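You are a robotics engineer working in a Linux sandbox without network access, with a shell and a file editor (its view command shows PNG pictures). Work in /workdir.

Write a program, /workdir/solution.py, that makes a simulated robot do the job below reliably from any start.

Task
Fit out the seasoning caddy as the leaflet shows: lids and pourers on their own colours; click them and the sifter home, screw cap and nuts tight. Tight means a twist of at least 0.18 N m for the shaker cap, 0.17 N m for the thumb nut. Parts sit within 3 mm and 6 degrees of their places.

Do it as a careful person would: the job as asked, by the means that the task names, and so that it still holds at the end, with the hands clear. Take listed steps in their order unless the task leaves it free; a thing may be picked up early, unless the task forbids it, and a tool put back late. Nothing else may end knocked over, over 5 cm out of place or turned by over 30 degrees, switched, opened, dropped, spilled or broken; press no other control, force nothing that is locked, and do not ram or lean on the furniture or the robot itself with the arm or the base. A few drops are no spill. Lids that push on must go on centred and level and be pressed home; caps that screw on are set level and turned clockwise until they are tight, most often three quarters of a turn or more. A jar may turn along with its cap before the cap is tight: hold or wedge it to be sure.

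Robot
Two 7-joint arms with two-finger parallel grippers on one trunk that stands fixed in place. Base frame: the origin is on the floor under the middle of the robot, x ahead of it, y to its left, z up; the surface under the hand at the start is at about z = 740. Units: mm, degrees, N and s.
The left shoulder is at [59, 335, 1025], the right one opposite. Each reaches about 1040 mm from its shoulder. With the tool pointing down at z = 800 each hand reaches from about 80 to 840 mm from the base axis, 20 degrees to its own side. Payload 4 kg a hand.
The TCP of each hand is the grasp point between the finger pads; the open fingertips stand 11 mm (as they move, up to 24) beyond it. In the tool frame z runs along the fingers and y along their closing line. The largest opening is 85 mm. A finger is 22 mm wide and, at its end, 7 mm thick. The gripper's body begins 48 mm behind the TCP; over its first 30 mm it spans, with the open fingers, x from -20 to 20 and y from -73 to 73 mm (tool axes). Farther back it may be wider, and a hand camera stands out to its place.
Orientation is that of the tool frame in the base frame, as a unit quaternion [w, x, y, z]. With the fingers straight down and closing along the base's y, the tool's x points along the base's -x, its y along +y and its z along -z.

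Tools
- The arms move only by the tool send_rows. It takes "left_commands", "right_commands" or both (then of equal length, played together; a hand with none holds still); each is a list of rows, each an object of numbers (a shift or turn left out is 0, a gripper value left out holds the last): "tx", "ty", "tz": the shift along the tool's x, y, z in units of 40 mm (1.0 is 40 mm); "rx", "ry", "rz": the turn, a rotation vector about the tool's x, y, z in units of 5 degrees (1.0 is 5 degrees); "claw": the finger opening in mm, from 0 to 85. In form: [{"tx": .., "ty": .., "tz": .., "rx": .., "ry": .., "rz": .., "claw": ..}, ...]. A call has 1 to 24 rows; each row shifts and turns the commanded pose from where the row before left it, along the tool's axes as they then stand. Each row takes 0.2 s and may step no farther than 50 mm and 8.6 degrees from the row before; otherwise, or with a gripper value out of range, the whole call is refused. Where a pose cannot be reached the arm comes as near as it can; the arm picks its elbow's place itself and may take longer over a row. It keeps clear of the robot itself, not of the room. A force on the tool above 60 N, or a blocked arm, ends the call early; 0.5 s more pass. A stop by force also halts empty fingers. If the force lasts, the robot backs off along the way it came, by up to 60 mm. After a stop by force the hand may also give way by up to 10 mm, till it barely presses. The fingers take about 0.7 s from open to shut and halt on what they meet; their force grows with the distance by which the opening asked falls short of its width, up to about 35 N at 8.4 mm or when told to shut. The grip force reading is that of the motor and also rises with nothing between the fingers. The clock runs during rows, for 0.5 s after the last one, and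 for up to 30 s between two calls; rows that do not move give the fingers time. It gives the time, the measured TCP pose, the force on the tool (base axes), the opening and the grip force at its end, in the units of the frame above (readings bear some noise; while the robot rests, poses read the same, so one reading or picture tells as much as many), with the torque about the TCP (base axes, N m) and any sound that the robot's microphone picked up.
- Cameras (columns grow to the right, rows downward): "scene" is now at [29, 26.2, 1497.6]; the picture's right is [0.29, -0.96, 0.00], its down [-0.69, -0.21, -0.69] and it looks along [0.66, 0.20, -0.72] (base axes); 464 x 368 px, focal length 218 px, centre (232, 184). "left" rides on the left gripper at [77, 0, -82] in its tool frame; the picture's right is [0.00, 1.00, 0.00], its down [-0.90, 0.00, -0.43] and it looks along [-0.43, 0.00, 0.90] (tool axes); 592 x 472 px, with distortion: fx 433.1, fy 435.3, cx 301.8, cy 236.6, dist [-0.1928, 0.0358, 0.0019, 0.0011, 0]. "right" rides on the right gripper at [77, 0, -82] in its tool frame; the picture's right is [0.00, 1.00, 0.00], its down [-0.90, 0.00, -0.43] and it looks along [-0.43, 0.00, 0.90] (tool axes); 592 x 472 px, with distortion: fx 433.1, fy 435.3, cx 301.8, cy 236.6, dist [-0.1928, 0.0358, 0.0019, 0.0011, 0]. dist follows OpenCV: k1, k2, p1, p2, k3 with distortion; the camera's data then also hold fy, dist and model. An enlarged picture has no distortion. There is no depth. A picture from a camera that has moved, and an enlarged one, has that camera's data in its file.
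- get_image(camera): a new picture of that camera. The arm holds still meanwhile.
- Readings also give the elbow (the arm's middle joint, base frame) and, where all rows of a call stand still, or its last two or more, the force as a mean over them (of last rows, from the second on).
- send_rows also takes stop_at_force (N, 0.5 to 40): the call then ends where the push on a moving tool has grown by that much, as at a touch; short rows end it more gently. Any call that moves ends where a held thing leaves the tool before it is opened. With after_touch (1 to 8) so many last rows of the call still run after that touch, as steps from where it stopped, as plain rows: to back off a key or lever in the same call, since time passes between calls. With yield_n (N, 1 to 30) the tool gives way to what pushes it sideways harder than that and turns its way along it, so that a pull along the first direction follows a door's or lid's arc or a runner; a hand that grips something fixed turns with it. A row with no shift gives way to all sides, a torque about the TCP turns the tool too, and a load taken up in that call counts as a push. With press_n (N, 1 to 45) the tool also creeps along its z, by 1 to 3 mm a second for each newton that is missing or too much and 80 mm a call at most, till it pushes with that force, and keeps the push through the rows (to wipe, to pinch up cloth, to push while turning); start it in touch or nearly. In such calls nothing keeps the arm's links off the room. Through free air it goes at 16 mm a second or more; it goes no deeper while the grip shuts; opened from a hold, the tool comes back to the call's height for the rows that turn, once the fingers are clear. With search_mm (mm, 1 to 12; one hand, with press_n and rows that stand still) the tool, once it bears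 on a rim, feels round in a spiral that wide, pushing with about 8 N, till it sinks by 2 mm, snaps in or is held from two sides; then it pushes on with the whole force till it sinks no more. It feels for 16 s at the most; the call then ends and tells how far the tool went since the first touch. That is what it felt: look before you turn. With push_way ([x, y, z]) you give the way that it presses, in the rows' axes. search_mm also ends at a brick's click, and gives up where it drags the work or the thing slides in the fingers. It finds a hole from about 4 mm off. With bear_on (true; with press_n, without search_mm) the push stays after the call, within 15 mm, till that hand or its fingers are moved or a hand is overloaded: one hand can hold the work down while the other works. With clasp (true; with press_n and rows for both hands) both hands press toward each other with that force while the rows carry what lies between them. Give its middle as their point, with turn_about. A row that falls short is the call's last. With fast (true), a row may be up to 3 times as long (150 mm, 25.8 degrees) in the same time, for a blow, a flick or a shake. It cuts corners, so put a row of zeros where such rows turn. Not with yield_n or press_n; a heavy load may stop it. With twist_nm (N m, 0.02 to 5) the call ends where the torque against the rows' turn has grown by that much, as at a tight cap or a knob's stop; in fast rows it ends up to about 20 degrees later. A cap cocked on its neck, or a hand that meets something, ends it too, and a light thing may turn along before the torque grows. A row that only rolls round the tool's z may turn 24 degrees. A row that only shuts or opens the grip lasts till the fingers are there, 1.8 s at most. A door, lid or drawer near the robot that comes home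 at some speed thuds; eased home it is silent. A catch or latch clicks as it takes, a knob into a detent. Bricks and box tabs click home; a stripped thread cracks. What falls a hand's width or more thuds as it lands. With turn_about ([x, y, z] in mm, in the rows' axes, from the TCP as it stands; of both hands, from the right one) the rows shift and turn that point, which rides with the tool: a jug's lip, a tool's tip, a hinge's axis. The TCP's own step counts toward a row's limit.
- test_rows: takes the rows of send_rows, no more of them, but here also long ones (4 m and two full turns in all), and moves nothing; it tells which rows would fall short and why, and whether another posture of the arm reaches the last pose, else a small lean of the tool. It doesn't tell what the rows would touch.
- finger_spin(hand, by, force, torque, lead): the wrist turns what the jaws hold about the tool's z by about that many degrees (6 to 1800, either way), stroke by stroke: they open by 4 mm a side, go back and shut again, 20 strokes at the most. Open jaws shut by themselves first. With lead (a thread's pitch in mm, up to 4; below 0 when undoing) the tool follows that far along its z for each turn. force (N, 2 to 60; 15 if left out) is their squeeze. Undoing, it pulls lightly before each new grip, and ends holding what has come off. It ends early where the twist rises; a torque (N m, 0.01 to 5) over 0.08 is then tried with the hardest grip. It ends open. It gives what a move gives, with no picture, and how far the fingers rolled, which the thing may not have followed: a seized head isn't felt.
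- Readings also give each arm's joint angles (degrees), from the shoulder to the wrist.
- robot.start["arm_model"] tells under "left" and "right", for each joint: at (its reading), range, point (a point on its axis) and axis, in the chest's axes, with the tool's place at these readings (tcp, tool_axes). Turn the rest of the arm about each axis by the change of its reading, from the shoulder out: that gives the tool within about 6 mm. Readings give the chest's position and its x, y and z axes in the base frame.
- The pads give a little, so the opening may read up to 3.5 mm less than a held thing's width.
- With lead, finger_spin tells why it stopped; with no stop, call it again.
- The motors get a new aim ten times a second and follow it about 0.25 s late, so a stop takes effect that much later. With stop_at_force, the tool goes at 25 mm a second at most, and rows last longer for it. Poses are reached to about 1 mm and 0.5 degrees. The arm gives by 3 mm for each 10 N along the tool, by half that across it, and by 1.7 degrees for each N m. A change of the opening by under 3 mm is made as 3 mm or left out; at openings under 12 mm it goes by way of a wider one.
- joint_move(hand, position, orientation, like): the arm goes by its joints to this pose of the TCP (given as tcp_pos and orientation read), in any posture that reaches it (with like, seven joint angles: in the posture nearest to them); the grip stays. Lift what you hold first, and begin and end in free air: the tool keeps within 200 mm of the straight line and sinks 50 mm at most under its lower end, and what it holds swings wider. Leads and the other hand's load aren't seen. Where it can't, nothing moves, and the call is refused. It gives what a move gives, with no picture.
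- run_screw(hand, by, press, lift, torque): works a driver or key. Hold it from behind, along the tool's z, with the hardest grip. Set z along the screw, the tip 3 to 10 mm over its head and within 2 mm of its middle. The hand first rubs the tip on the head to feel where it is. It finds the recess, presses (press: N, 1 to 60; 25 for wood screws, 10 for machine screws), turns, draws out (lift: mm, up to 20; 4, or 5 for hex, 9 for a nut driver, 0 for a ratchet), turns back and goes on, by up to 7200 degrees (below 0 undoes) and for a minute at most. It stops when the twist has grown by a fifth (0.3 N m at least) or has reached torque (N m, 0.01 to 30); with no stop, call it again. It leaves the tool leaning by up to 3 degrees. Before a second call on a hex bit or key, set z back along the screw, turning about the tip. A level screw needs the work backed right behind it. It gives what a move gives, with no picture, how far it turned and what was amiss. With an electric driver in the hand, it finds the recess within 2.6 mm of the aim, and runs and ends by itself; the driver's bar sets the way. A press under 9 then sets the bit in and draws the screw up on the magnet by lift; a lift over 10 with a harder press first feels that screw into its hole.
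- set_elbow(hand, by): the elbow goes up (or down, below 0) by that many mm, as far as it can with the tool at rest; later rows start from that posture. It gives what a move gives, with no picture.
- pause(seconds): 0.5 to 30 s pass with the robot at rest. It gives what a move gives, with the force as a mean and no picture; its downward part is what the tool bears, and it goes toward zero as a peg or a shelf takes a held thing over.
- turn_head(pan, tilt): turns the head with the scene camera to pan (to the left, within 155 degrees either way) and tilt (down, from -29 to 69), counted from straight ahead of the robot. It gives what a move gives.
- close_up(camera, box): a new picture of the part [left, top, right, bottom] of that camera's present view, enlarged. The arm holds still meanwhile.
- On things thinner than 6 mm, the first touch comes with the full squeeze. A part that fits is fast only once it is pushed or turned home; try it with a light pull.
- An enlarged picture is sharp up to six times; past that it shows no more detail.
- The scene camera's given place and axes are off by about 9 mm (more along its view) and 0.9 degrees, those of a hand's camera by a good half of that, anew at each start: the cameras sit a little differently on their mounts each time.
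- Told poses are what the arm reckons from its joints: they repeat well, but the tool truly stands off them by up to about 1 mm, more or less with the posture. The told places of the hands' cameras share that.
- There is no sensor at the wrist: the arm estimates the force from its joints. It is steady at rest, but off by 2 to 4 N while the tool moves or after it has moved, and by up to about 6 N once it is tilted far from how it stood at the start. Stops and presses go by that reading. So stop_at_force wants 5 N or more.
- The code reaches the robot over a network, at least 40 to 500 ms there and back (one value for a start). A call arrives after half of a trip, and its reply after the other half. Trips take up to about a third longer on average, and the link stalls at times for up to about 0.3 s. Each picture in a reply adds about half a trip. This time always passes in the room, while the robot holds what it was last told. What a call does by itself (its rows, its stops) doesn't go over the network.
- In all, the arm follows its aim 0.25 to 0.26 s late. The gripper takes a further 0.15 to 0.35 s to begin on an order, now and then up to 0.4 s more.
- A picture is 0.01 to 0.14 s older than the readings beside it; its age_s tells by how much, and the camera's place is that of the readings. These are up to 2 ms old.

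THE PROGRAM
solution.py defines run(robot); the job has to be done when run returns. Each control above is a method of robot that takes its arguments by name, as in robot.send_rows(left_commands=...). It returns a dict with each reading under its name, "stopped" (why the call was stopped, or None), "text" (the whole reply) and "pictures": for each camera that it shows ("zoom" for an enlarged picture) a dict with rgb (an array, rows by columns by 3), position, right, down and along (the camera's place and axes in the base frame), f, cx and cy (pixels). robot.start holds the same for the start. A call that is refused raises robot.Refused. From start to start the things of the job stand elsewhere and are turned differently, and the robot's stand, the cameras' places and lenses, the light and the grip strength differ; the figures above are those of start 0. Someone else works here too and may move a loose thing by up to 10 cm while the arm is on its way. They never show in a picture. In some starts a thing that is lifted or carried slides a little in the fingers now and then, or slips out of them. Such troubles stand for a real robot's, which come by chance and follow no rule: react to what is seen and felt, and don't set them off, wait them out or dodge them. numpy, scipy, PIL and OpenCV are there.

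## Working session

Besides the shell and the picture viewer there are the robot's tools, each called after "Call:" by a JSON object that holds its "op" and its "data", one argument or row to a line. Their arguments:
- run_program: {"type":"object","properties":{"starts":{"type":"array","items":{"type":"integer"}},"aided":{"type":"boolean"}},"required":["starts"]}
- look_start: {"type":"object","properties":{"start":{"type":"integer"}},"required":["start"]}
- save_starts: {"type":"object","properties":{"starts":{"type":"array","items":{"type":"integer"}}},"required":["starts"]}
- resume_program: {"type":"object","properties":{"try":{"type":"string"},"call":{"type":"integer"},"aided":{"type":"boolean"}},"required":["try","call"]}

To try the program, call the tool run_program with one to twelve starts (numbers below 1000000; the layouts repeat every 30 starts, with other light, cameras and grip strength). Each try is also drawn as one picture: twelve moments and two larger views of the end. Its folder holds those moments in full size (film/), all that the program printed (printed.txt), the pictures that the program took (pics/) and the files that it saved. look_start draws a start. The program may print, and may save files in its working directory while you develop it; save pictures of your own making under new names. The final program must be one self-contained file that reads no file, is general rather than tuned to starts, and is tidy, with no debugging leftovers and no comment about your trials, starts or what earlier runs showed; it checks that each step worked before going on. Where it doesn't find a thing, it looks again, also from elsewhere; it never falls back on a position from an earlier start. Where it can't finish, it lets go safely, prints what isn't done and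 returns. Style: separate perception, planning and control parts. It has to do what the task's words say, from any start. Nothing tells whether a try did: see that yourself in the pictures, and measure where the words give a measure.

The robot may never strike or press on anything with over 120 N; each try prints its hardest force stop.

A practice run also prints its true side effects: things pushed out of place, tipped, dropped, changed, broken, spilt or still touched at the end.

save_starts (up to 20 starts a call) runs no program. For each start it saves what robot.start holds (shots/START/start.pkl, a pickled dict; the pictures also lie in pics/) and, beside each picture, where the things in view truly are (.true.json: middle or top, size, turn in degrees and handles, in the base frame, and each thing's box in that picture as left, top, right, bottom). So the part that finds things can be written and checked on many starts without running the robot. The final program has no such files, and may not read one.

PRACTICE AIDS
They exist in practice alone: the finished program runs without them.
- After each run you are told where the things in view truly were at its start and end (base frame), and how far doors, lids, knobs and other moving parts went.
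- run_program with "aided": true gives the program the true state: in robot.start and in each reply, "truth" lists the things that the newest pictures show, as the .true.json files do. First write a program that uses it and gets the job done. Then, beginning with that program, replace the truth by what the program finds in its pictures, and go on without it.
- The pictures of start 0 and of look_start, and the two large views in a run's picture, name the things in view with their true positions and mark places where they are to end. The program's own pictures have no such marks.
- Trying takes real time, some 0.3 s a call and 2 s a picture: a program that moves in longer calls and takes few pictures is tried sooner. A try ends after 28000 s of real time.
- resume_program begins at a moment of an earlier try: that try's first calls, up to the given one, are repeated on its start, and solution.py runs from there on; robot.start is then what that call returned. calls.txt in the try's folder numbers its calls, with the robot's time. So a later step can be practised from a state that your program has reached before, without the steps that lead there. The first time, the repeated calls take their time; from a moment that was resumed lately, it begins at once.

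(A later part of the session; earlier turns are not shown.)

```bash
cd /workdir; ls; ls dev runs runs/007_start1; cat dev/base.py; cat dev/vis.py
```

```text
dev
pics
runs
shots
solution.py
start0
tmp
dev:
base.py
col.py
e1.py
e2.py
e3.py
e4.py
e5.py
m1.py
m2.py
m3.py
m4.py
sheet.py
vis.py

runs:
002_start1
003_start0
004_start0
005_start0
006_start0
007_start1
007_start10
007_start11
007_start12
007_start2
007_start3
007_start4
007_start5
007_start6
007_start7
007_start8
007_start9

runs/007_start1:
cal0.pkl
cal0.png
cal1.pkl
cal1.png
cal2.pkl
cal2.png
cal3.pkl
cal3.png
cal4.pkl
cal4.png
calls.txt
film
film.png
leaf.pkl
leaf.png
pics
printed.txt
rcal0.pkl
rcal0.png
rcal1.pkl
rcal1.png
sL0.pkl
sL0.png
sL1.pkl
sL1.png
sL2.pkl
sL2.png
sR0.pkl
sR0.png
sR1.pkl
sR1.png
solution.py
truth.pkl
import numpy as np, cv2, pickle, os, sys, time
from scipy.spatial.transform import Rotation as Rot
def rv(v): return Rot.from_rotvec(np.asarray(v,float),degrees=True).as_matrix()
def vec(R): return Rot.from_matrix(R).as_rotvec(degrees=True)
def rz(a): return rv([0,0,a])
DOWN=np.diag([-1.,1,-1])
def down(yaw=0,pitch=0):
    "pitch>0: the tool leans so that it points the way the camera looks"
    return rz(yaw)@rv([0,-pitch,0])@DOWN
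def split(R):
    z=R[:,2]; ax=np.cross([0,0,-1.],z); s=np.linalg.norm(ax)
    t=ax/s*np.degrees(np.arctan2(s,-z[2])) if s>1e-9 else np.zeros(3)
    M=rv(t).T@R@DOWN
    return np.degrees(np.arctan2(M[1,0],M[0,0])),t
def near(a,b): return b+(a-b+180)%360-180
class Arm:
    def __init__(s,robot,side):
        s.r=robot; s.side=side; s.sg=1 if side=='left' else -1; s.last=robot.start
        s.sh=np.array([59,335*s.sg,1025.]); s.sync()
    def rd(s,k): return s.last[s.side+'_'+k]
    def pose(s):
        q=s.rd('orientation'); return np.array(s.rd('tcp_pos'),float),Rot.from_quat([*q[1:],q[0]]).as_matrix()
    def sync(s): s.p,s.R=s.pose()
    def az(s,p): return np.degrees(np.arctan2(p[1]-s.sh[1],p[0]-s.sh[0]))
    def rows(s,p,R,step=45,ang=8):
        y0,t0=split(s.R); y1,t1=split(R)
        y0=near(y0,s.az(s.p)+s.sg*165); y1=near(y1,s.az(p)+s.sg*165)
        n=int(max(1,np.ceil(np.linalg.norm(p-s.p)/step),np.ceil(np.hypot(y1-y0,np.linalg.norm(t1-t0))/ang)))
        out=[];pa,Ra=s.p,s.R
        for k in np.arange(1,n+1)/n:
            pb=s.p+(p-s.p)*k; Rb=rv(t0+(t1-t0)*k)@rz(y0+(y1-y0)*k)@DOWN
            out.append(dict(zip(('tx','ty','tz','rx','ry','rz'),map(float,[*(Ra.T@(pb-pa)/40),*(vec(Ra.T@Rb)/5)]))));pa,Ra=pb,Rb
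        return out
    def send(s,rows,**k):
        for i in range(0,len(rows),24):
            s.last=s.r.send_rows(**{s.side+'_commands':rows[i:i+24]},**k)
            if s.last['stopped']: print('STOP',s.last['stopped']);break
        return s.last
    def st(s,tag=''):
        print(tag,s.side,'t',s.last['t'],s.rd('tcp_pos'),'F',s.rd('force'),'M',s.rd('moment'),'w',s.rd('opening'),s.rd('grip_force'),[l for l in s.last['text'].split('\n') if not l.startswith(('t:','left_','right_','chest','head','left j','right j'))])
    def go(s,p,R=None,step=45,claw=None,quiet=False,**k):
        p=np.array(p,float); R=s.R if R is None else R
        rows=s.rows(p,R,step)
        if claw is not None: rows[0]['claw']=claw
        s.send(rows,**k); s.p,s.R=p,R
        p1,R1=s.pose()
        if not quiet: print('go',s.side,np.round(p,1),'err',np.round(p1-p,1),np.round(vec(R1@R.T),2),'t',s.last['t'],'F',s.rd('force'),'J',np.round(s.rd('joint angles')))
        if s.last['stopped'] or np.linalg.norm(p1-p)>2.5 or k.get('press_n'): s.sync()
        return s.last
    def claw(s,w): s.send([{'claw':w}]); s.st('claw %s'%w)
    def pic(s,name,box=None):
        r=s.r.get_image(camera=s.side) if box is None else s.r.close_up(camera=s.side,box=box)
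        p=r['pictures'][s.side if box is None else 'zoom']
        pickle.dump((p,s.pose(),s.rd('opening')),open(name+'.pkl','wb'))
        cv2.imwrite(name+'.png',p['rgb'][...,::-1])
        return r
    def look(s,target,dist,yaw=0,pitch=0,**k):
        R=down(yaw,pitch)
        along=R@np.array([-0.43,0,0.903]); cam=np.array(target,float)-along*dist
        return s.go(cam-R@np.array([77,0,-82.]),R,**k)
    def zoom(s,name,pt,size):
        p,R=s.pose(); cam=p+R@np.array([77,0,-82.])
        Rc=np.array([[0,1,0],[-0.903,0,-0.43],[-0.43,0,0.903]])@R.T
        q=Rc@(np.array(pt,float)-cam); x,y=q[0]/q[2],q[1]/q[2]
        r2=x*x+y*y; k=1-0.1928*r2+0.0358*r2*r2
        u,v=433.1*x*k+301.8,435.3*y*k+236.6
        w=max(433*size/q[2]/2,592/12); hh=w*472/592
        u=np.clip(u,w,592-w); v=np.clip(v,hh,472-hh)
        return s.pic(name,[float(u-w),float(v-hh),float(u+w),float(v+hh)])
import numpy as np, cv2, pickle, json, glob
from scipy.spatial.transform import Rotation as Rot
def rv(v): return Rot.from_rotvec(np.asarray(v,float),degrees=True).as_matrix()
def rz(a): return rv([0,0,a])
class View:
    def __init__(s,p,mount=np.zeros(6)):
        s.rgb=p['rgb']; s.f=p['f']; s.fy=p.get('fy',p['f']); s.cx=p['cx']-.5; s.cy=p['cy']-.5
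        s.dist=np.array(p['dist'],float) if p.get('dist') is not None else None
        u,_,vt=np.linalg.svd(np.array([p['right'],p['down'],p['along']],float).T)
        s.R0=u@vt; s.p0=np.array(p['position'],float); s.h,s.w=s.rgb.shape[:2]
        s.img=cv2.GaussianBlur(np.sqrt(s.rgb.astype(np.float32)/255)*255,(0,0),0.7)
        s.set(mount)
    def set(s,m):
        s.R=s.R0@rv(m[3:6]); s.p=s.p0+s.R0@np.asarray(m[:3])
    def project(s,P):
        q=(P-s.p)@s.R; z=np.maximum(q[...,2],1); x=q[...,0]/z; y=q[...,1]/z
        if s.dist is not None:
            k1,k2,p1,p2,k3=s.dist; r2=np.minimum(x*x+y*y,1.6); k=1+r2*(k1+r2*(k2+r2*k3))
            x,y=x*k+2*p1*x*y+p2*(r2+2*x*x),y*k+p1*(r2+2*y*y)+2*p2*x*y
        return np.stack([s.f*x+s.cx,s.fy*y+s.cy],-1)
    def ray(s,uv):
        uv=np.asarray(uv,float); xy=(uv-[s.cx,s.cy])/[s.f,s.fy]
        if s.dist is not None:
            xy=cv2.undistortPointsIter(xy.reshape(-1,1,2),np.eye(3),s.dist,None,None,(3,30,1e-8)).reshape(xy.shape)
        return np.concatenate([xy,np.ones(xy.shape[:-1]+(1,))],-1)@s.R.T
    def plane(s,uv,z):
        d=s.ray(uv); return s.p+d*((z-s.p[2])/d[...,2:3])
def load(f,mount=np.zeros(6)): return View(pickle.load(open(f,'rb'))[0],mount)
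def seg(a,b,n):
    a=np.array(a,float);b=np.array(b,float);t=(np.arange(n)+0.5)/n
    return a+t[:,None]*(b-a),np.tile((b-a)/np.linalg.norm(b-a),(n,1))
def hidden(P,eye,boxes,shrink=0.4):
    d=eye-P; d=np.where(np.abs(d)<1e-9,1e-9,d); out=np.zeros(len(P),bool)
    for b in boxes:
        lo=np.array(b[0::2])+shrink; hi=np.array(b[1::2])-shrink
        t0=(lo-P)/d; t1=(hi-P)/d
        a=np.minimum(t0,t1).max(1); c=np.maximum(t0,t1).min(1)
        out|=(c>np.maximum(a,0))&(a<1)
    return out
def measure(v,P,T,L):
    uv=v.project(P); t=v.project(P+T*0.1)-uv; t/=np.linalg.norm(t,axis=1,keepdims=True)+1e-9
    n=np.stack([t[:,1],-t[:,0]],1); s=np.arange(-L-1,L+1.01,0.5)
    prof=0
    for a in (-2,-1,0,1,2):
        g=(uv[:,None]+n[:,None]*s[None,:,None]+t[:,None]*a).astype(np.float32)
        prof=prof+cv2.remap(v.img,g[...,0],g[...,1],cv2.INTER_LINEAR,borderMode=cv2.BORDER_REPLICATE)/5
    g=np.linalg.norm(prof[:,2:]-prof[:,:-2],axis=2); s=s[1:-1]
    peak=np.zeros_like(g,bool); peak[:,1:-1]=(g[:,1:-1]>=g[:,:-2])&(g[:,1:-1]>g[:,2:])
    sc=np.where(peak,g*np.exp(-0.5*(s/(0.6*L))**2),0); i=np.clip(sc.argmax(1),1,len(s)-2); k=np.arange(len(P))
    a,b,c=g[k,i-1],g[k,i],g[k,i+1]; off=s[i]+0.5*np.clip(0.5*(a-c)/np.minimum(a-2*b+c,-1e-6),-.5,.5)
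    ok=(sc.max(1)>0)&(uv[:,0]>4)&(uv[:,0]<v.w-5)&(uv[:,1]>4)&(uv[:,1]<v.h-5)
    return uv+n*off[:,None],n,np.where(ok,b,0)
def fit(views,model,x0,free,Ls=(6,4,2,1,.7,.5,.5),prior={},verbose=True,pershift=0):
    """model(x,view)->P,T,vis in world; x dict. mount = keys m0..m5"""
    x=dict(x0)
    if pershift:
        for i,v in enumerate(views):
            for a in range(3):
                k='s%s_%d'%(v.group,a)
                if k not in x: x[k]=0.
                if k not in free: free=list(free)+[k]; prior={**prior,k:(0,pershift)}
    def setv(v,x):
        v.set(np.array([x.get('m%d'%i,0) for i in range(6)]))
        if pershift: v.p=v.p+[x['s%s_%d'%(v.group,a)] for a in range(3)]
        if 'df' in x:
            if not hasattr(v,'k0'): v.k0=(v.f,v.fy,v.cx,v.cy)
            v.f=v.k0[0]*(1+x['df']/100); v.fy=v.k0[1]*(1+x['df']/100)
        if 'dc' in x:
            if not hasattr(v,'c0'): v.c0=(v.cx,v.cy)
            v.cx=v.c0[0]+x['dc']; v.cy=v.c0[1]+x['dc']
    for L in Ls:
        obs=[]
        for v in views:
            setv(v,x); P,T,vis=model(x,v); dist=np.linalg.norm(P.mean(0)-v.p); px=v.f/dist
            q,n,g=measure(v,P,T,max(L*px,2.0)); ok=vis&(g>2.5)
            obs.append((q[ok],n[ok],np.minimum(g[ok]/15,1),ok,px))
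        def res(x):
            out=[]
            for v,(q,n,w,ok,px) in zip(views,obs):
                setv(v,x); P=model(x,v)[0][ok]; out.append(((v.project(P)-q)*n).sum(1)/px)
            return np.concatenate(out)
        w0=np.concatenate([o[2]*min(o[4],4) for o in obs])
        r=res(x); J=np.stack([(res({**x,k:x[k]+0.01})-r)/0.01 for k in free],1); dx=np.zeros(len(free))
        pw=np.array([1/prior[k][1]**2 if k in prior else 1e-4 for k in free]); pr=np.array([x[k]-prior[k][0] if k in prior else 0 for k in free])
        for it in range(8):
            e=r+J@dx; w=w0/(1+(e/(0.3*L))**2)**2
            H=J.T@(J*w[:,None])+np.diag(pw); dx=-np.linalg.solve(H,J.T@(w*r)+pw*pr)
        for k,d in zip(free,dx): x[k]+=d
    e=res(x); sd=np.sqrt(np.diag(np.linalg.inv(H)))
    if verbose:
        print('n',len(e),'med',np.median(np.abs(e)).round(3),' '.join('%s=%.2f(%.2f)'%(k,x[k],s) for k,s in zip(free,sd)))
    return x
def draw(views,model,x,out,cols=3,flip=True):
    ims=[]
    for v in views:
        P,T,vis=model(x,v); im=v.rgb[...,::-1].copy()
        for u in v.project(P[vis]):
            if abs(u).max()<2000: cv2.circle(im,tuple(np.round(u*16).astype(int)),10,(255,255,0),-1,cv2.LINE_AA,4)
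        ims.append(cv2.resize(im[::-1,::-1] if flip else im,(592,472)))
    while len(ims)%cols: ims.append(np.zeros_like(ims[0]))
    cv2.imwrite(out,np.vstack([np.hstack(ims[i:i+cols]) for i in range(0,len(ims),cols)]))
```

```bash
cd /workdir; cat dev/m2.py dev/m3.py dev/m4.py dev/sheet.py dev/e5.py
```

```text
import sys; sys.path.insert(0,'dev')
from vis import *
X,Y,Z=np.eye(3)
def edge(a,b,n1,n2,n,bev,eye):
    P,T=seg(a,b,n); n1=np.array(n1,float);n2=np.array(n2,float)
    C=P-bev*(n1+n2); d=eye-C; a1=d@n1; a2=d@n2
    both=(a1>0)&(a2>0)
    m=np.abs(a2)[:,None]*n1+np.abs(a1)[:,None]*n2
    m=np.where(both[:,None],n1+n2,m); m/=np.linalg.norm(m,axis=1,keepdims=True)
    return C+bev*m,T,((a1>0)|(a2>0)),both
def tray(x,v):
    g=type('o',(),x); S=[];B=[]
    R=rz(g.yaw); o=np.array([g.x,g.y,g.z]); eye=(v.p-o)@R
    Lo,Wo,Li,Wi,H,F,Ew,El,He,Eb=g.Lo,g.Wo,g.Li,g.Wi,g.H,g.F,g.Ew,g.El,g.He,g.Eb
    E=lambda a,b,n1,n2,n,bev=g.bv:S.append(edge(a,b,n1,n2,n,bev,eye))
    for s in (1,-1):
        B+=[(-Lo,Lo,*sorted((s*Wi,s*Wo)),0,H),(*sorted((s*Li,s*Lo)),-Wo,Wo,0,H),(*sorted((s*Lo,s*El)),-Ew,Ew,Eb,He)]
        for t in (1,-1):
            E((t*(35 if s<0 else 0),s*Wo,H),(t*Lo,s*Wo,H),Z,s*Y,20);E((t*45,s*Wi,H),(t*Li,s*Wi,H),Z,-s*Y,20)
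            E((s*Lo,t*Ew,H),(s*Lo,t*Wo,H),Z,s*X,20);E((s*Li,t*10,H),(s*Li,t*Wi,H),Z,-s*X,20)
            E((s*Lo,t*Ew,He),(s*(El-2),t*Ew,He),Z,t*Y,15,g.be);E((s*Lo,t*Ew,Eb),(s*(El-2),t*Ew,Eb),-Z,t*Y,10,g.be);E((s*Lo,t*Wo,2),(s*Lo,t*Wo,H-2),s*X,t*Y,8)
            E((t*35,s*Wo,0),(t*Lo,s*Wo,0),-Z,s*Y,20);E((s*Lo,t*Ew,0),(s*Lo,t*Wo,0),-Z,s*X,10)
            E((t*45,s*Wi,F),(t*Li,s*Wi,F),Z,-s*Y,10,0);E((s*Li,t*10,F),(s*Li,t*Wi,F),Z,-s*X,10,0)
            E((s*(Li-g.Rd),t*g.R1,F+1),(s*(Li-g.Rd),t*g.R1,H-6),-s*X,-t*Y,6,0);E((s*(Li-g.Rd),t*g.R2,F+1),(s*(Li-g.Rd),t*g.R2,H-6),-s*X,t*Y,6,0)
            for k in (1,-1):
                E((t*g.Rx+k*g.R1,s*(Wi-g.Rd),F+1),(t*g.Rx+k*g.R1,s*(Wi-g.Rd),H-6),-s*Y,-k*X,6,0);E((t*g.Rx+k*g.R2,s*(Wi-g.Rd),F+1),(t*g.Rx+k*g.R2,s*(Wi-g.Rd),H-6),-s*Y,k*X,6,0)
        E((s*El,-Ew+2,He),(s*El,Ew-2,He),Z,s*X,12,g.be);E((s*El,-Ew+2,Eb),(s*El,Ew-2,Eb),-Z,s*X,6,g.be)
    B+=[(-Lo,Lo,-Wo,Wo,0,F)]
    for s in (1,-1):
        c=np.array([s*g.Sx,0,0]); d=(eye-c)[:2]; d=d/np.linalg.norm(d); n=np.array([-d[1],d[0],0])
        for t in (1,-1): S+=[(*seg(c+t*n*g.Sr+[0,0,He+1],c+t*n*g.Sr+[0,0,g.Sz-2],8),np.ones(8,bool),np.zeros(8,bool))]
        a=np.arctan2(-d[1],-d[0])+np.linspace(-.7,.7,6); S+=[(c+np.stack([np.cos(a)*(g.Sr-.7),np.sin(a)*(g.Sr-.7),a*0+g.Sz],1),np.stack([-np.sin(a),np.cos(a),a*0],1),np.ones(6,bool),np.zeros(6,bool))]
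    P=np.vstack([s[0] for s in S]);T=np.vstack([s[1] for s in S]);V=np.concatenate([s[2] for s in S]);C=np.concatenate([s[3] for s in S])
    return P@R.T+o,T@R.T,V&~hidden(P,eye,B,.6)
if __name__=='__main__':
    R='runs/006_start0/'
    vs=[];wide=[]
    for k in range(9):
        for s in ['','_a','_b','_c'][:1 if k<4 else 4]:
            v=load(R+'cal%d%s.pkl'%(k,s)); v.group=k; vs.append(v)
            if not s: wide.append(v)
    x=dict(x=568,y=214,z=740,yaw=-77,Lo=113,Wo=78,Li=105,Wi=70,H=34,F=6,Ew=16,El=166,He=34,Eb=22,Sx=152,Sr=3,Sz=48,bv=.8,be=1.2,Rd=4,R1=3.5,R2=7.5,Rx=36,m0=0,m1=0,m2=7,m3=0.5,m4=-0.5,m5=-0.25)
    M=['m%d'%i for i in range(6)]
    pr={**{k:(0,5) for k in M[:3]},**{k:(0,.5) for k in M[3:]},'Sr':(3,.01),'El':(166,.01)}
    x=fit(wide,tray,x,M+['x','y','yaw'],Ls=(4,3,2,1,1),prior=pr)
    x=fit(wide[:4],tray,x,M+['x','y','yaw'],Ls=(1,1),prior=pr)
    x=fit(wide,tray,x,M+['x','y','yaw','z'],Ls=(1,1),prior=pr)
    x=fit(vs,tray,x,list(x),Ls=(1.5,1,.7,.7,.5),pershift=0.4,prior=pr)
    draw([vs[i] for i in (5,6,7,13,14,15,17,21,23)],tray,x,'tmp/a.png')
    json.dump(x,open('tmp/calL.json','w'))
    rs=[load(R+'rcal%d.pkl'%k) for k in range(2)]
    y={**x,**{k:0 for k in M}}
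    y=fit(rs,tray,y,M,Ls=(12,8,8,6,4,3,2,1,1),prior=pr)
    json.dump(y,open('tmp/calR.json','w'))
    for r in rs: fit([r],tray,y,M,Ls=(2,1,1),prior=pr)
import sys; sys.path.insert(0,'dev')
from vis import *
from m2 import tray,edge,X,Y,Z
def revolve(prof,eye,n=60,skip=()):
    "prof: closed (r,z) from bottom axis, counter-clockwise (out, up, in)"
    prof=np.array(prof,float); a=(np.arange(n)+.5)*2*np.pi/n; a0=np.arctan2(eye[1],eye[0]); a=a+a0
    P=[];T=[]
    for i,(r,z) in enumerate(prof):
        if r>0 and i not in skip:
            P.append(np.stack([r*np.cos(a),r*np.sin(a),a*0+z],1));T.append(np.stack([-np.sin(a),np.cos(a),a*0],1))
    D=np.hypot(eye[0],eye[1]); V=[np.ones(len(p),bool) for p in P]
    for (r0,z0),(r1,z1) in zip(prof[:-1],prof[1:]):
        if z1-z0>2.01:
            k=(r1-r0)/(z1-z0); c=(r0+k*(eye[2]-z0))/D; ok=abs(c)<1; h=np.arccos(np.clip(c,-1,1))
            for s in (1,-1):
                u=np.array([np.cos(a0+s*h),np.sin(a0+s*h),0]); p,t=seg(u*r0+[0,0,z0],u*r1+[0,0,z1],10); P.append(p);T.append(t);V.append(np.full(10,ok))
        else:
            P.append(np.zeros((20,3)));T.append(np.tile(X,(20,1)));V.append(np.zeros(20,bool))
    P=np.vstack(P);T=np.vstack(T);V=np.concatenate(V)
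    S=8; m=np.zeros((100*S,40*S),np.uint8); cv2.fillPoly(m,[np.round(np.vstack([prof*S+[0,S],[-5*S,prof[-1,1]*S+S],[-5*S,prof[0,1]*S+S]])).astype(np.int32)],1)
    m=cv2.erode(m,np.ones((5,5),np.uint8))
    d=eye-P; d/=np.linalg.norm(d,axis=1,keepdims=True); Q=P[:,None]+d[:,None]*np.arange(.5,80,.7)[None,:,None]
    hid=m[np.clip((Q[...,2]*S+S).astype(int),0,799),np.clip((np.hypot(Q[...,0],Q[...,1])*S).astype(int),0,319)].any(1)
    return P,T,V&~hid
def mk(text,skip=()):
    def model(x,v):
        o=np.array([x['x'],x['y'],740+x.get('z',0)]); P,T,V=revolve(eval(text,{},dict(x)),v.p-o,skip=skip); return P+o,T,V
    return model
if __name__=='__main__':
    R='runs/006_start0/'; M=['m%d'%i for i in range(6)]
    cl=json.load(open('tmp/calL.json')); cr=json.load(open('tmp/calR.json'))
    ml=dict(zip(M,[0,.32,7.72,.41,-.36,-.34])); mr={k:cr[k] for k in M}; mr['m2']+=.9
    jobs=[('pour',mr,[R+'pour0.pkl',R+'pour1.pkl'],(529,-40),'[(0,0),(r0,0),(r1,z1),(r1,z2),(r2,z2),(r2,z3),(r3,z4),(r4,z4),(r5,z5),(0,z5)]',dict(r0=6.5,r1=8,z1=2,z2=8,r2=12.7,z3=19.5,r3=11.8,z4=21,r4=5,r5=3,z5=30)),
     ('lid',mr,[R+'lid0.pkl',R+'lid1.pkl'],(589,-120),'[(0,0),(r0,0),(r1,z1),(r1,z2),(r2,z2),(r2,z3),(r3,z4),(r4,z4),(r4,z5),(r5,z5),(r5,z6),(r6,z7),(0,z7)]',dict(r0=22.5,r1=24.7,z1=3,z2=7,r2=28,z3=9.5,r3=26,z4=11.5,r4=7,z5=15.5,r5=9,z6=24,r6=7.5,z7=25.5)),
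     ('pot',mr,[R+'pot0.pkl',R+'pot1.pkl'],(667,-162),'[(0,0),(r0,0),(r1,2),(r1,z1),(r2,z1),(r3,z2),(r3,4),(0,4)]',dict(r0=26.5,r1=28,z1=64,r2=26.5,r3=25,z2=62.5)),
     ('cruet',mr,[R+'cruet0.pkl',R+'cruet1.pkl'],(792,-46),'[(0,0),(r0,0),(r1,2),(r1,z1),(r2,z2),(r3,z3),(r3,z4),(r4,z4),(r5,z5),(r5,70),(0,70)]',dict(r0=25.5,r1=27,z1=62,r2=23,z2=71,r3=12,z3=80,z4=90,r4=9.5,r5=8,z5=88.5)),
     ('shaker',mr,[R+'shaker0.pkl',R+'shaker1.pkl'],(855,-211),'[(0,0),(r0,0),(r1,2),(r1,z1),(r2,z2),(r3,z2),(r3,z4),(r4,z4),(r5,z5),(r5,4),(0,4)]',dict(r0=25.5,r1=27,z1=64,r2=25.5,z2=66,r3=21.5,z4=80,r4=19.5,r5=18.3,z5=78.5)),
     ('sift',mr,[R+'sift0.pkl',R+'sift1.pkl'],(514,-234),'[(0,0),(r0,0),(r1,z1),(r1,z2),(r2,z2),(r2,z3),(r3,z4),(0,z4)]',dict(r0=16.5,r1=18.3,z1=3,z2=7,r2=21,z3=11,r3=20,z4=12)),
     ('cap',ml,[R+'c%d_cap.pkl'%i for i in range(3)],(682,622),'[(0,0),(r0,0),(r1,z1),(r2,z2),(0,z2)]',dict(r0=26,r1=26,z1=20.5,r2=25,z2=22)),
     ('nut',ml,[R+'c%d_nut.pkl'%i for i in range(3)],(606,592),'[(0,0),(r0,0),(r1,z1),(r2,z2),(0,z2)]',dict(r0=12,r1=12,z1=14.5,r2=11,z2=16))]
    ims=[]
    for nm,m,fs,xy,text,d in jobs:
        vs=[load(f) for f in fs]; model=mk(text); x=dict(x=xy[0],y=xy[1],z=0,**d,**m); print(nm)
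        x=fit(vs,model,x,['x','y'],Ls=(8,6,4,4,3,2,2),verbose=False)
        x=fit(vs,model,x,['x','y','z'],Ls=(2,2,1.5),verbose=False)
        x=fit(vs,model,x,['x','y','z']+list(d),Ls=(1.5,1.5,1,1,.7,.5,.5),prior={k:(v,.5) for k,v in d.items()})
        draw(vs[:2],model,x,'tmp/p_%s.png'%nm,cols=2); ims.append(cv2.imread('tmp/p_%s.png'%nm))
    g=np.vstack([np.hstack(ims[i:i+2]) for i in range(0,8,2)]); cv2.imwrite('tmp/a.png',cv2.resize(g,None,fx=.8,fy=.8,interpolation=cv2.INTER_AREA))
import sys; sys.path.insert(0,'dev')
from vis import *
from m2 import tray,edge,X,Y,Z
def handle(x,v):
    g=type('o',(),x); S=[];B=[]
    R=rz(g.yaw); o=np.array([g.x,g.y,740+g.z]); eye=(v.p-o)@R
    E=lambda a,b,n1,n2,n,bev=0:S.append(edge(a,b,n1,n2,n,bev,eye)[:3])
    t=g.t
    for s in (1,-1):
        B+=[(*sorted((s*g.F0,s*g.F1)),-g.Fw,g.Fw,0,g.Ft),(*sorted((s*g.U0,s*g.U1)),-t,t,3,110)]
        for k in (1,-1):
            E((s*g.F0,k*g.Fw,g.Ft),(s*g.F1,k*g.Fw,g.Ft),Z,k*Y,15); E((s*g.F0,k*g.Fw,0),(s*g.F1,k*g.Fw,0),-Z,k*Y,15)
            E((s*g.U0,k*t,5),(s*g.U0,k*t,90),-s*X,k*Y,25);E((s*g.U1,k*t,5),(s*g.U1,k*t,90),s*X,k*Y,25)
            E((s*50,k*t,g.B1),(s*95,k*t,g.B1),Z,k*Y,15);E((s*50,k*t,g.B0),(s*95,k*t,g.B0),-Z,k*Y,15)
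            a=np.linspace(.1,1.47,12); S.append((np.stack([s*(g.U1-g.Rc+g.Rc*np.cos(a)),a*0+k*t,g.B1-g.Rc+g.Rc*np.sin(a)],1),np.stack([-s*np.sin(a),a*0,np.cos(a)],1),np.ones(12,bool)))
        E((s*g.F1,-g.Fw,g.Ft),(s*g.F1,g.Fw,g.Ft),Z,s*X,10);E((s*g.F0,-g.Fw,g.Ft),(s*g.F0,g.Fw,g.Ft),Z,-s*X,10)
        a=np.arange(24)*np.pi/12; S.append((np.stack([s*g.Hx+g.Hr*np.cos(a),g.Hr*np.sin(a),a*0+g.Ft],1),np.stack([-np.sin(a),np.cos(a),a*0],1),np.ones(24,bool)))
        d=eye-[0,0,g.Gz]; d[0]=0; d/=np.linalg.norm(d); n=np.cross(X,d)*s
        S.append((*seg(n*g.Gr+[-40,0,g.Gz],n*g.Gr+[40,0,g.Gz],20),np.ones(20,bool)))
        a=np.linspace(-1,1,8); S.append((np.array([s*g.Gl,0,g.Gz])+(g.Gr-1)*(np.cos(a)[:,None]*d+np.sin(a)[:,None]*n),-np.sin(a)[:,None]*d+np.cos(a)[:,None]*n,np.ones(8,bool)))
    P=np.vstack([s[0] for s in S]);T=np.vstack([s[1] for s in S]);V=np.concatenate([s[2] for s in S])
    return P@R.T+o,T@R.T,V&~hidden(P,eye,B,.3)
if __name__=='__main__':
    R='runs/006_start0/'; M=['m%d'%i for i in range(6)]
    ml=dict(zip(M,[0,.32,7.72,.41,-.36,-.34]))
    vs=[]
    for k in range(3):
        for s in ['','_a','_b','_c']:
            v=load(R+'h%d%s.pkl'%(k,s)); v.group=k; vs.append(v)
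    d=dict(F0=113,F1=163,Fw=14,Ft=3,U0=108,U1=124,t=1.5,B0=104,B1=120,Rc=22,Hx=150,Hr=3.7,Gz=112,Gr=11,Gl=45)
    x=dict(x=769,y=209,z=0,yaw=-92,**d,**ml)
    x=fit(vs[::4],handle,x,['x','y','yaw'],Ls=(6,4,3,2))
    x=fit(vs,handle,x,['x','y','yaw']+list(d),Ls=(4,3,3,2,2,1.5,1,1,.7,.5),prior={k:(v,2) for k,v in d.items()})
    draw([vs[i] for i in (0,1,2,3,5,7)],handle,x,'tmp/a.png')
    x=json.load(open('tmp/calL.json')); x.update(Sx=150,Sz=47)
    vs=[]
    for k in range(4,9):
        for s in ['','_a','_b','_c']:
            v=load(R+'cal%d%s.pkl'%(k,s)); v.group=k; vs.append(v)
    x=fit(vs,tray,x,['Sx','Sz','Sr'],Ls=(1,.7,.5),pershift=.3)
import sys,cv2,numpy as np
# sheet.py out cols [flip] files...
out=sys.argv[1]; cols=int(sys.argv[2]); fs=sys.argv[3:]
flip=fs[0]=='flip'
if flip: fs=fs[1:]
ims=[]
for f in fs:
    a=cv2.imread(f)
    if a is None: print('missing',f); continue
    if flip: a=a[::-1,::-1].copy()
    a=cv2.resize(a,(592,472)) if a.shape[:2]!=(472,592) else a
    cv2.putText(a,f.split('/')[-1],(4,16),0,0.5,(0,255,255),1)
    ims.append(a)
while len(ims)%cols: ims.append(np.zeros_like(ims[0]))
cv2.imwrite(out,np.vstack([np.hstack(ims[i:i+cols]) for i in range(0,len(ims),cols)]))
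def run(robot):
    t0=time.time()
    L=Arm(robot,'left'); R=Arm(robot,'right')
    tr={t['name']:t for t in robot.start['truth']}
    json_=[]
    L.look([930,200,850],430,20,15); r=L.pic('leaf')
    for k,P in enumerate([(680,200),(560,500),(720,500)]):
        L.look([*P,740],440,180+L.az(P),-25.4); r=L.pic('sL%d'%k); json_+=r['truth']
    for k,P in enumerate([(560,-130),(780,-130)]):
        R.look([*P,740],440,180+R.az(P),-25.4); r=R.pic('sR%d'%k); json_+=r['truth']
    tr={t['name']:t for t in json_}
    pickle.dump(json_,open('truth.pkl','wb'))
    T=np.array(tr['caddy tray']['centre'])
    R.go([450,-300,1000],down(180,-20))
    k=0
    for yaw in (200,290,110,20):
        L.go([T[0],T[1],960],down(yaw)); L.pic('cal%d'%k); k+=1
    L.look(T,260,60,20); L.pic('cal4')
    L.go([500,480,1000],down(90))
    R.look(T,400,225,-50); R.pic('rcal0')
    R.look(T,380,10,15); R.pic('rcal1')
    print('real',time.time()-t0)
```

```bash
cd /workdir; python3 - <<'E'
import cv2,numpy as np
ims=[]
for s in range(1,13):
    a=cv2.imread(f'runs/007_start{s}/leaf.png')[::-1,::-1]
    ims.append(cv2.resize(a,(480,383)))
cv2.imwrite('tmp/a.png',np.vstack([np.hstack(ims[i:i+4]) for i in range(0,12,4)]))
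E
python3 dev/sheet.py tmp/b.png 3 runs/007_start1/{sL0,sL1,sL2,sR0,sR1,cal0}.png
```

```text
(no output)
```

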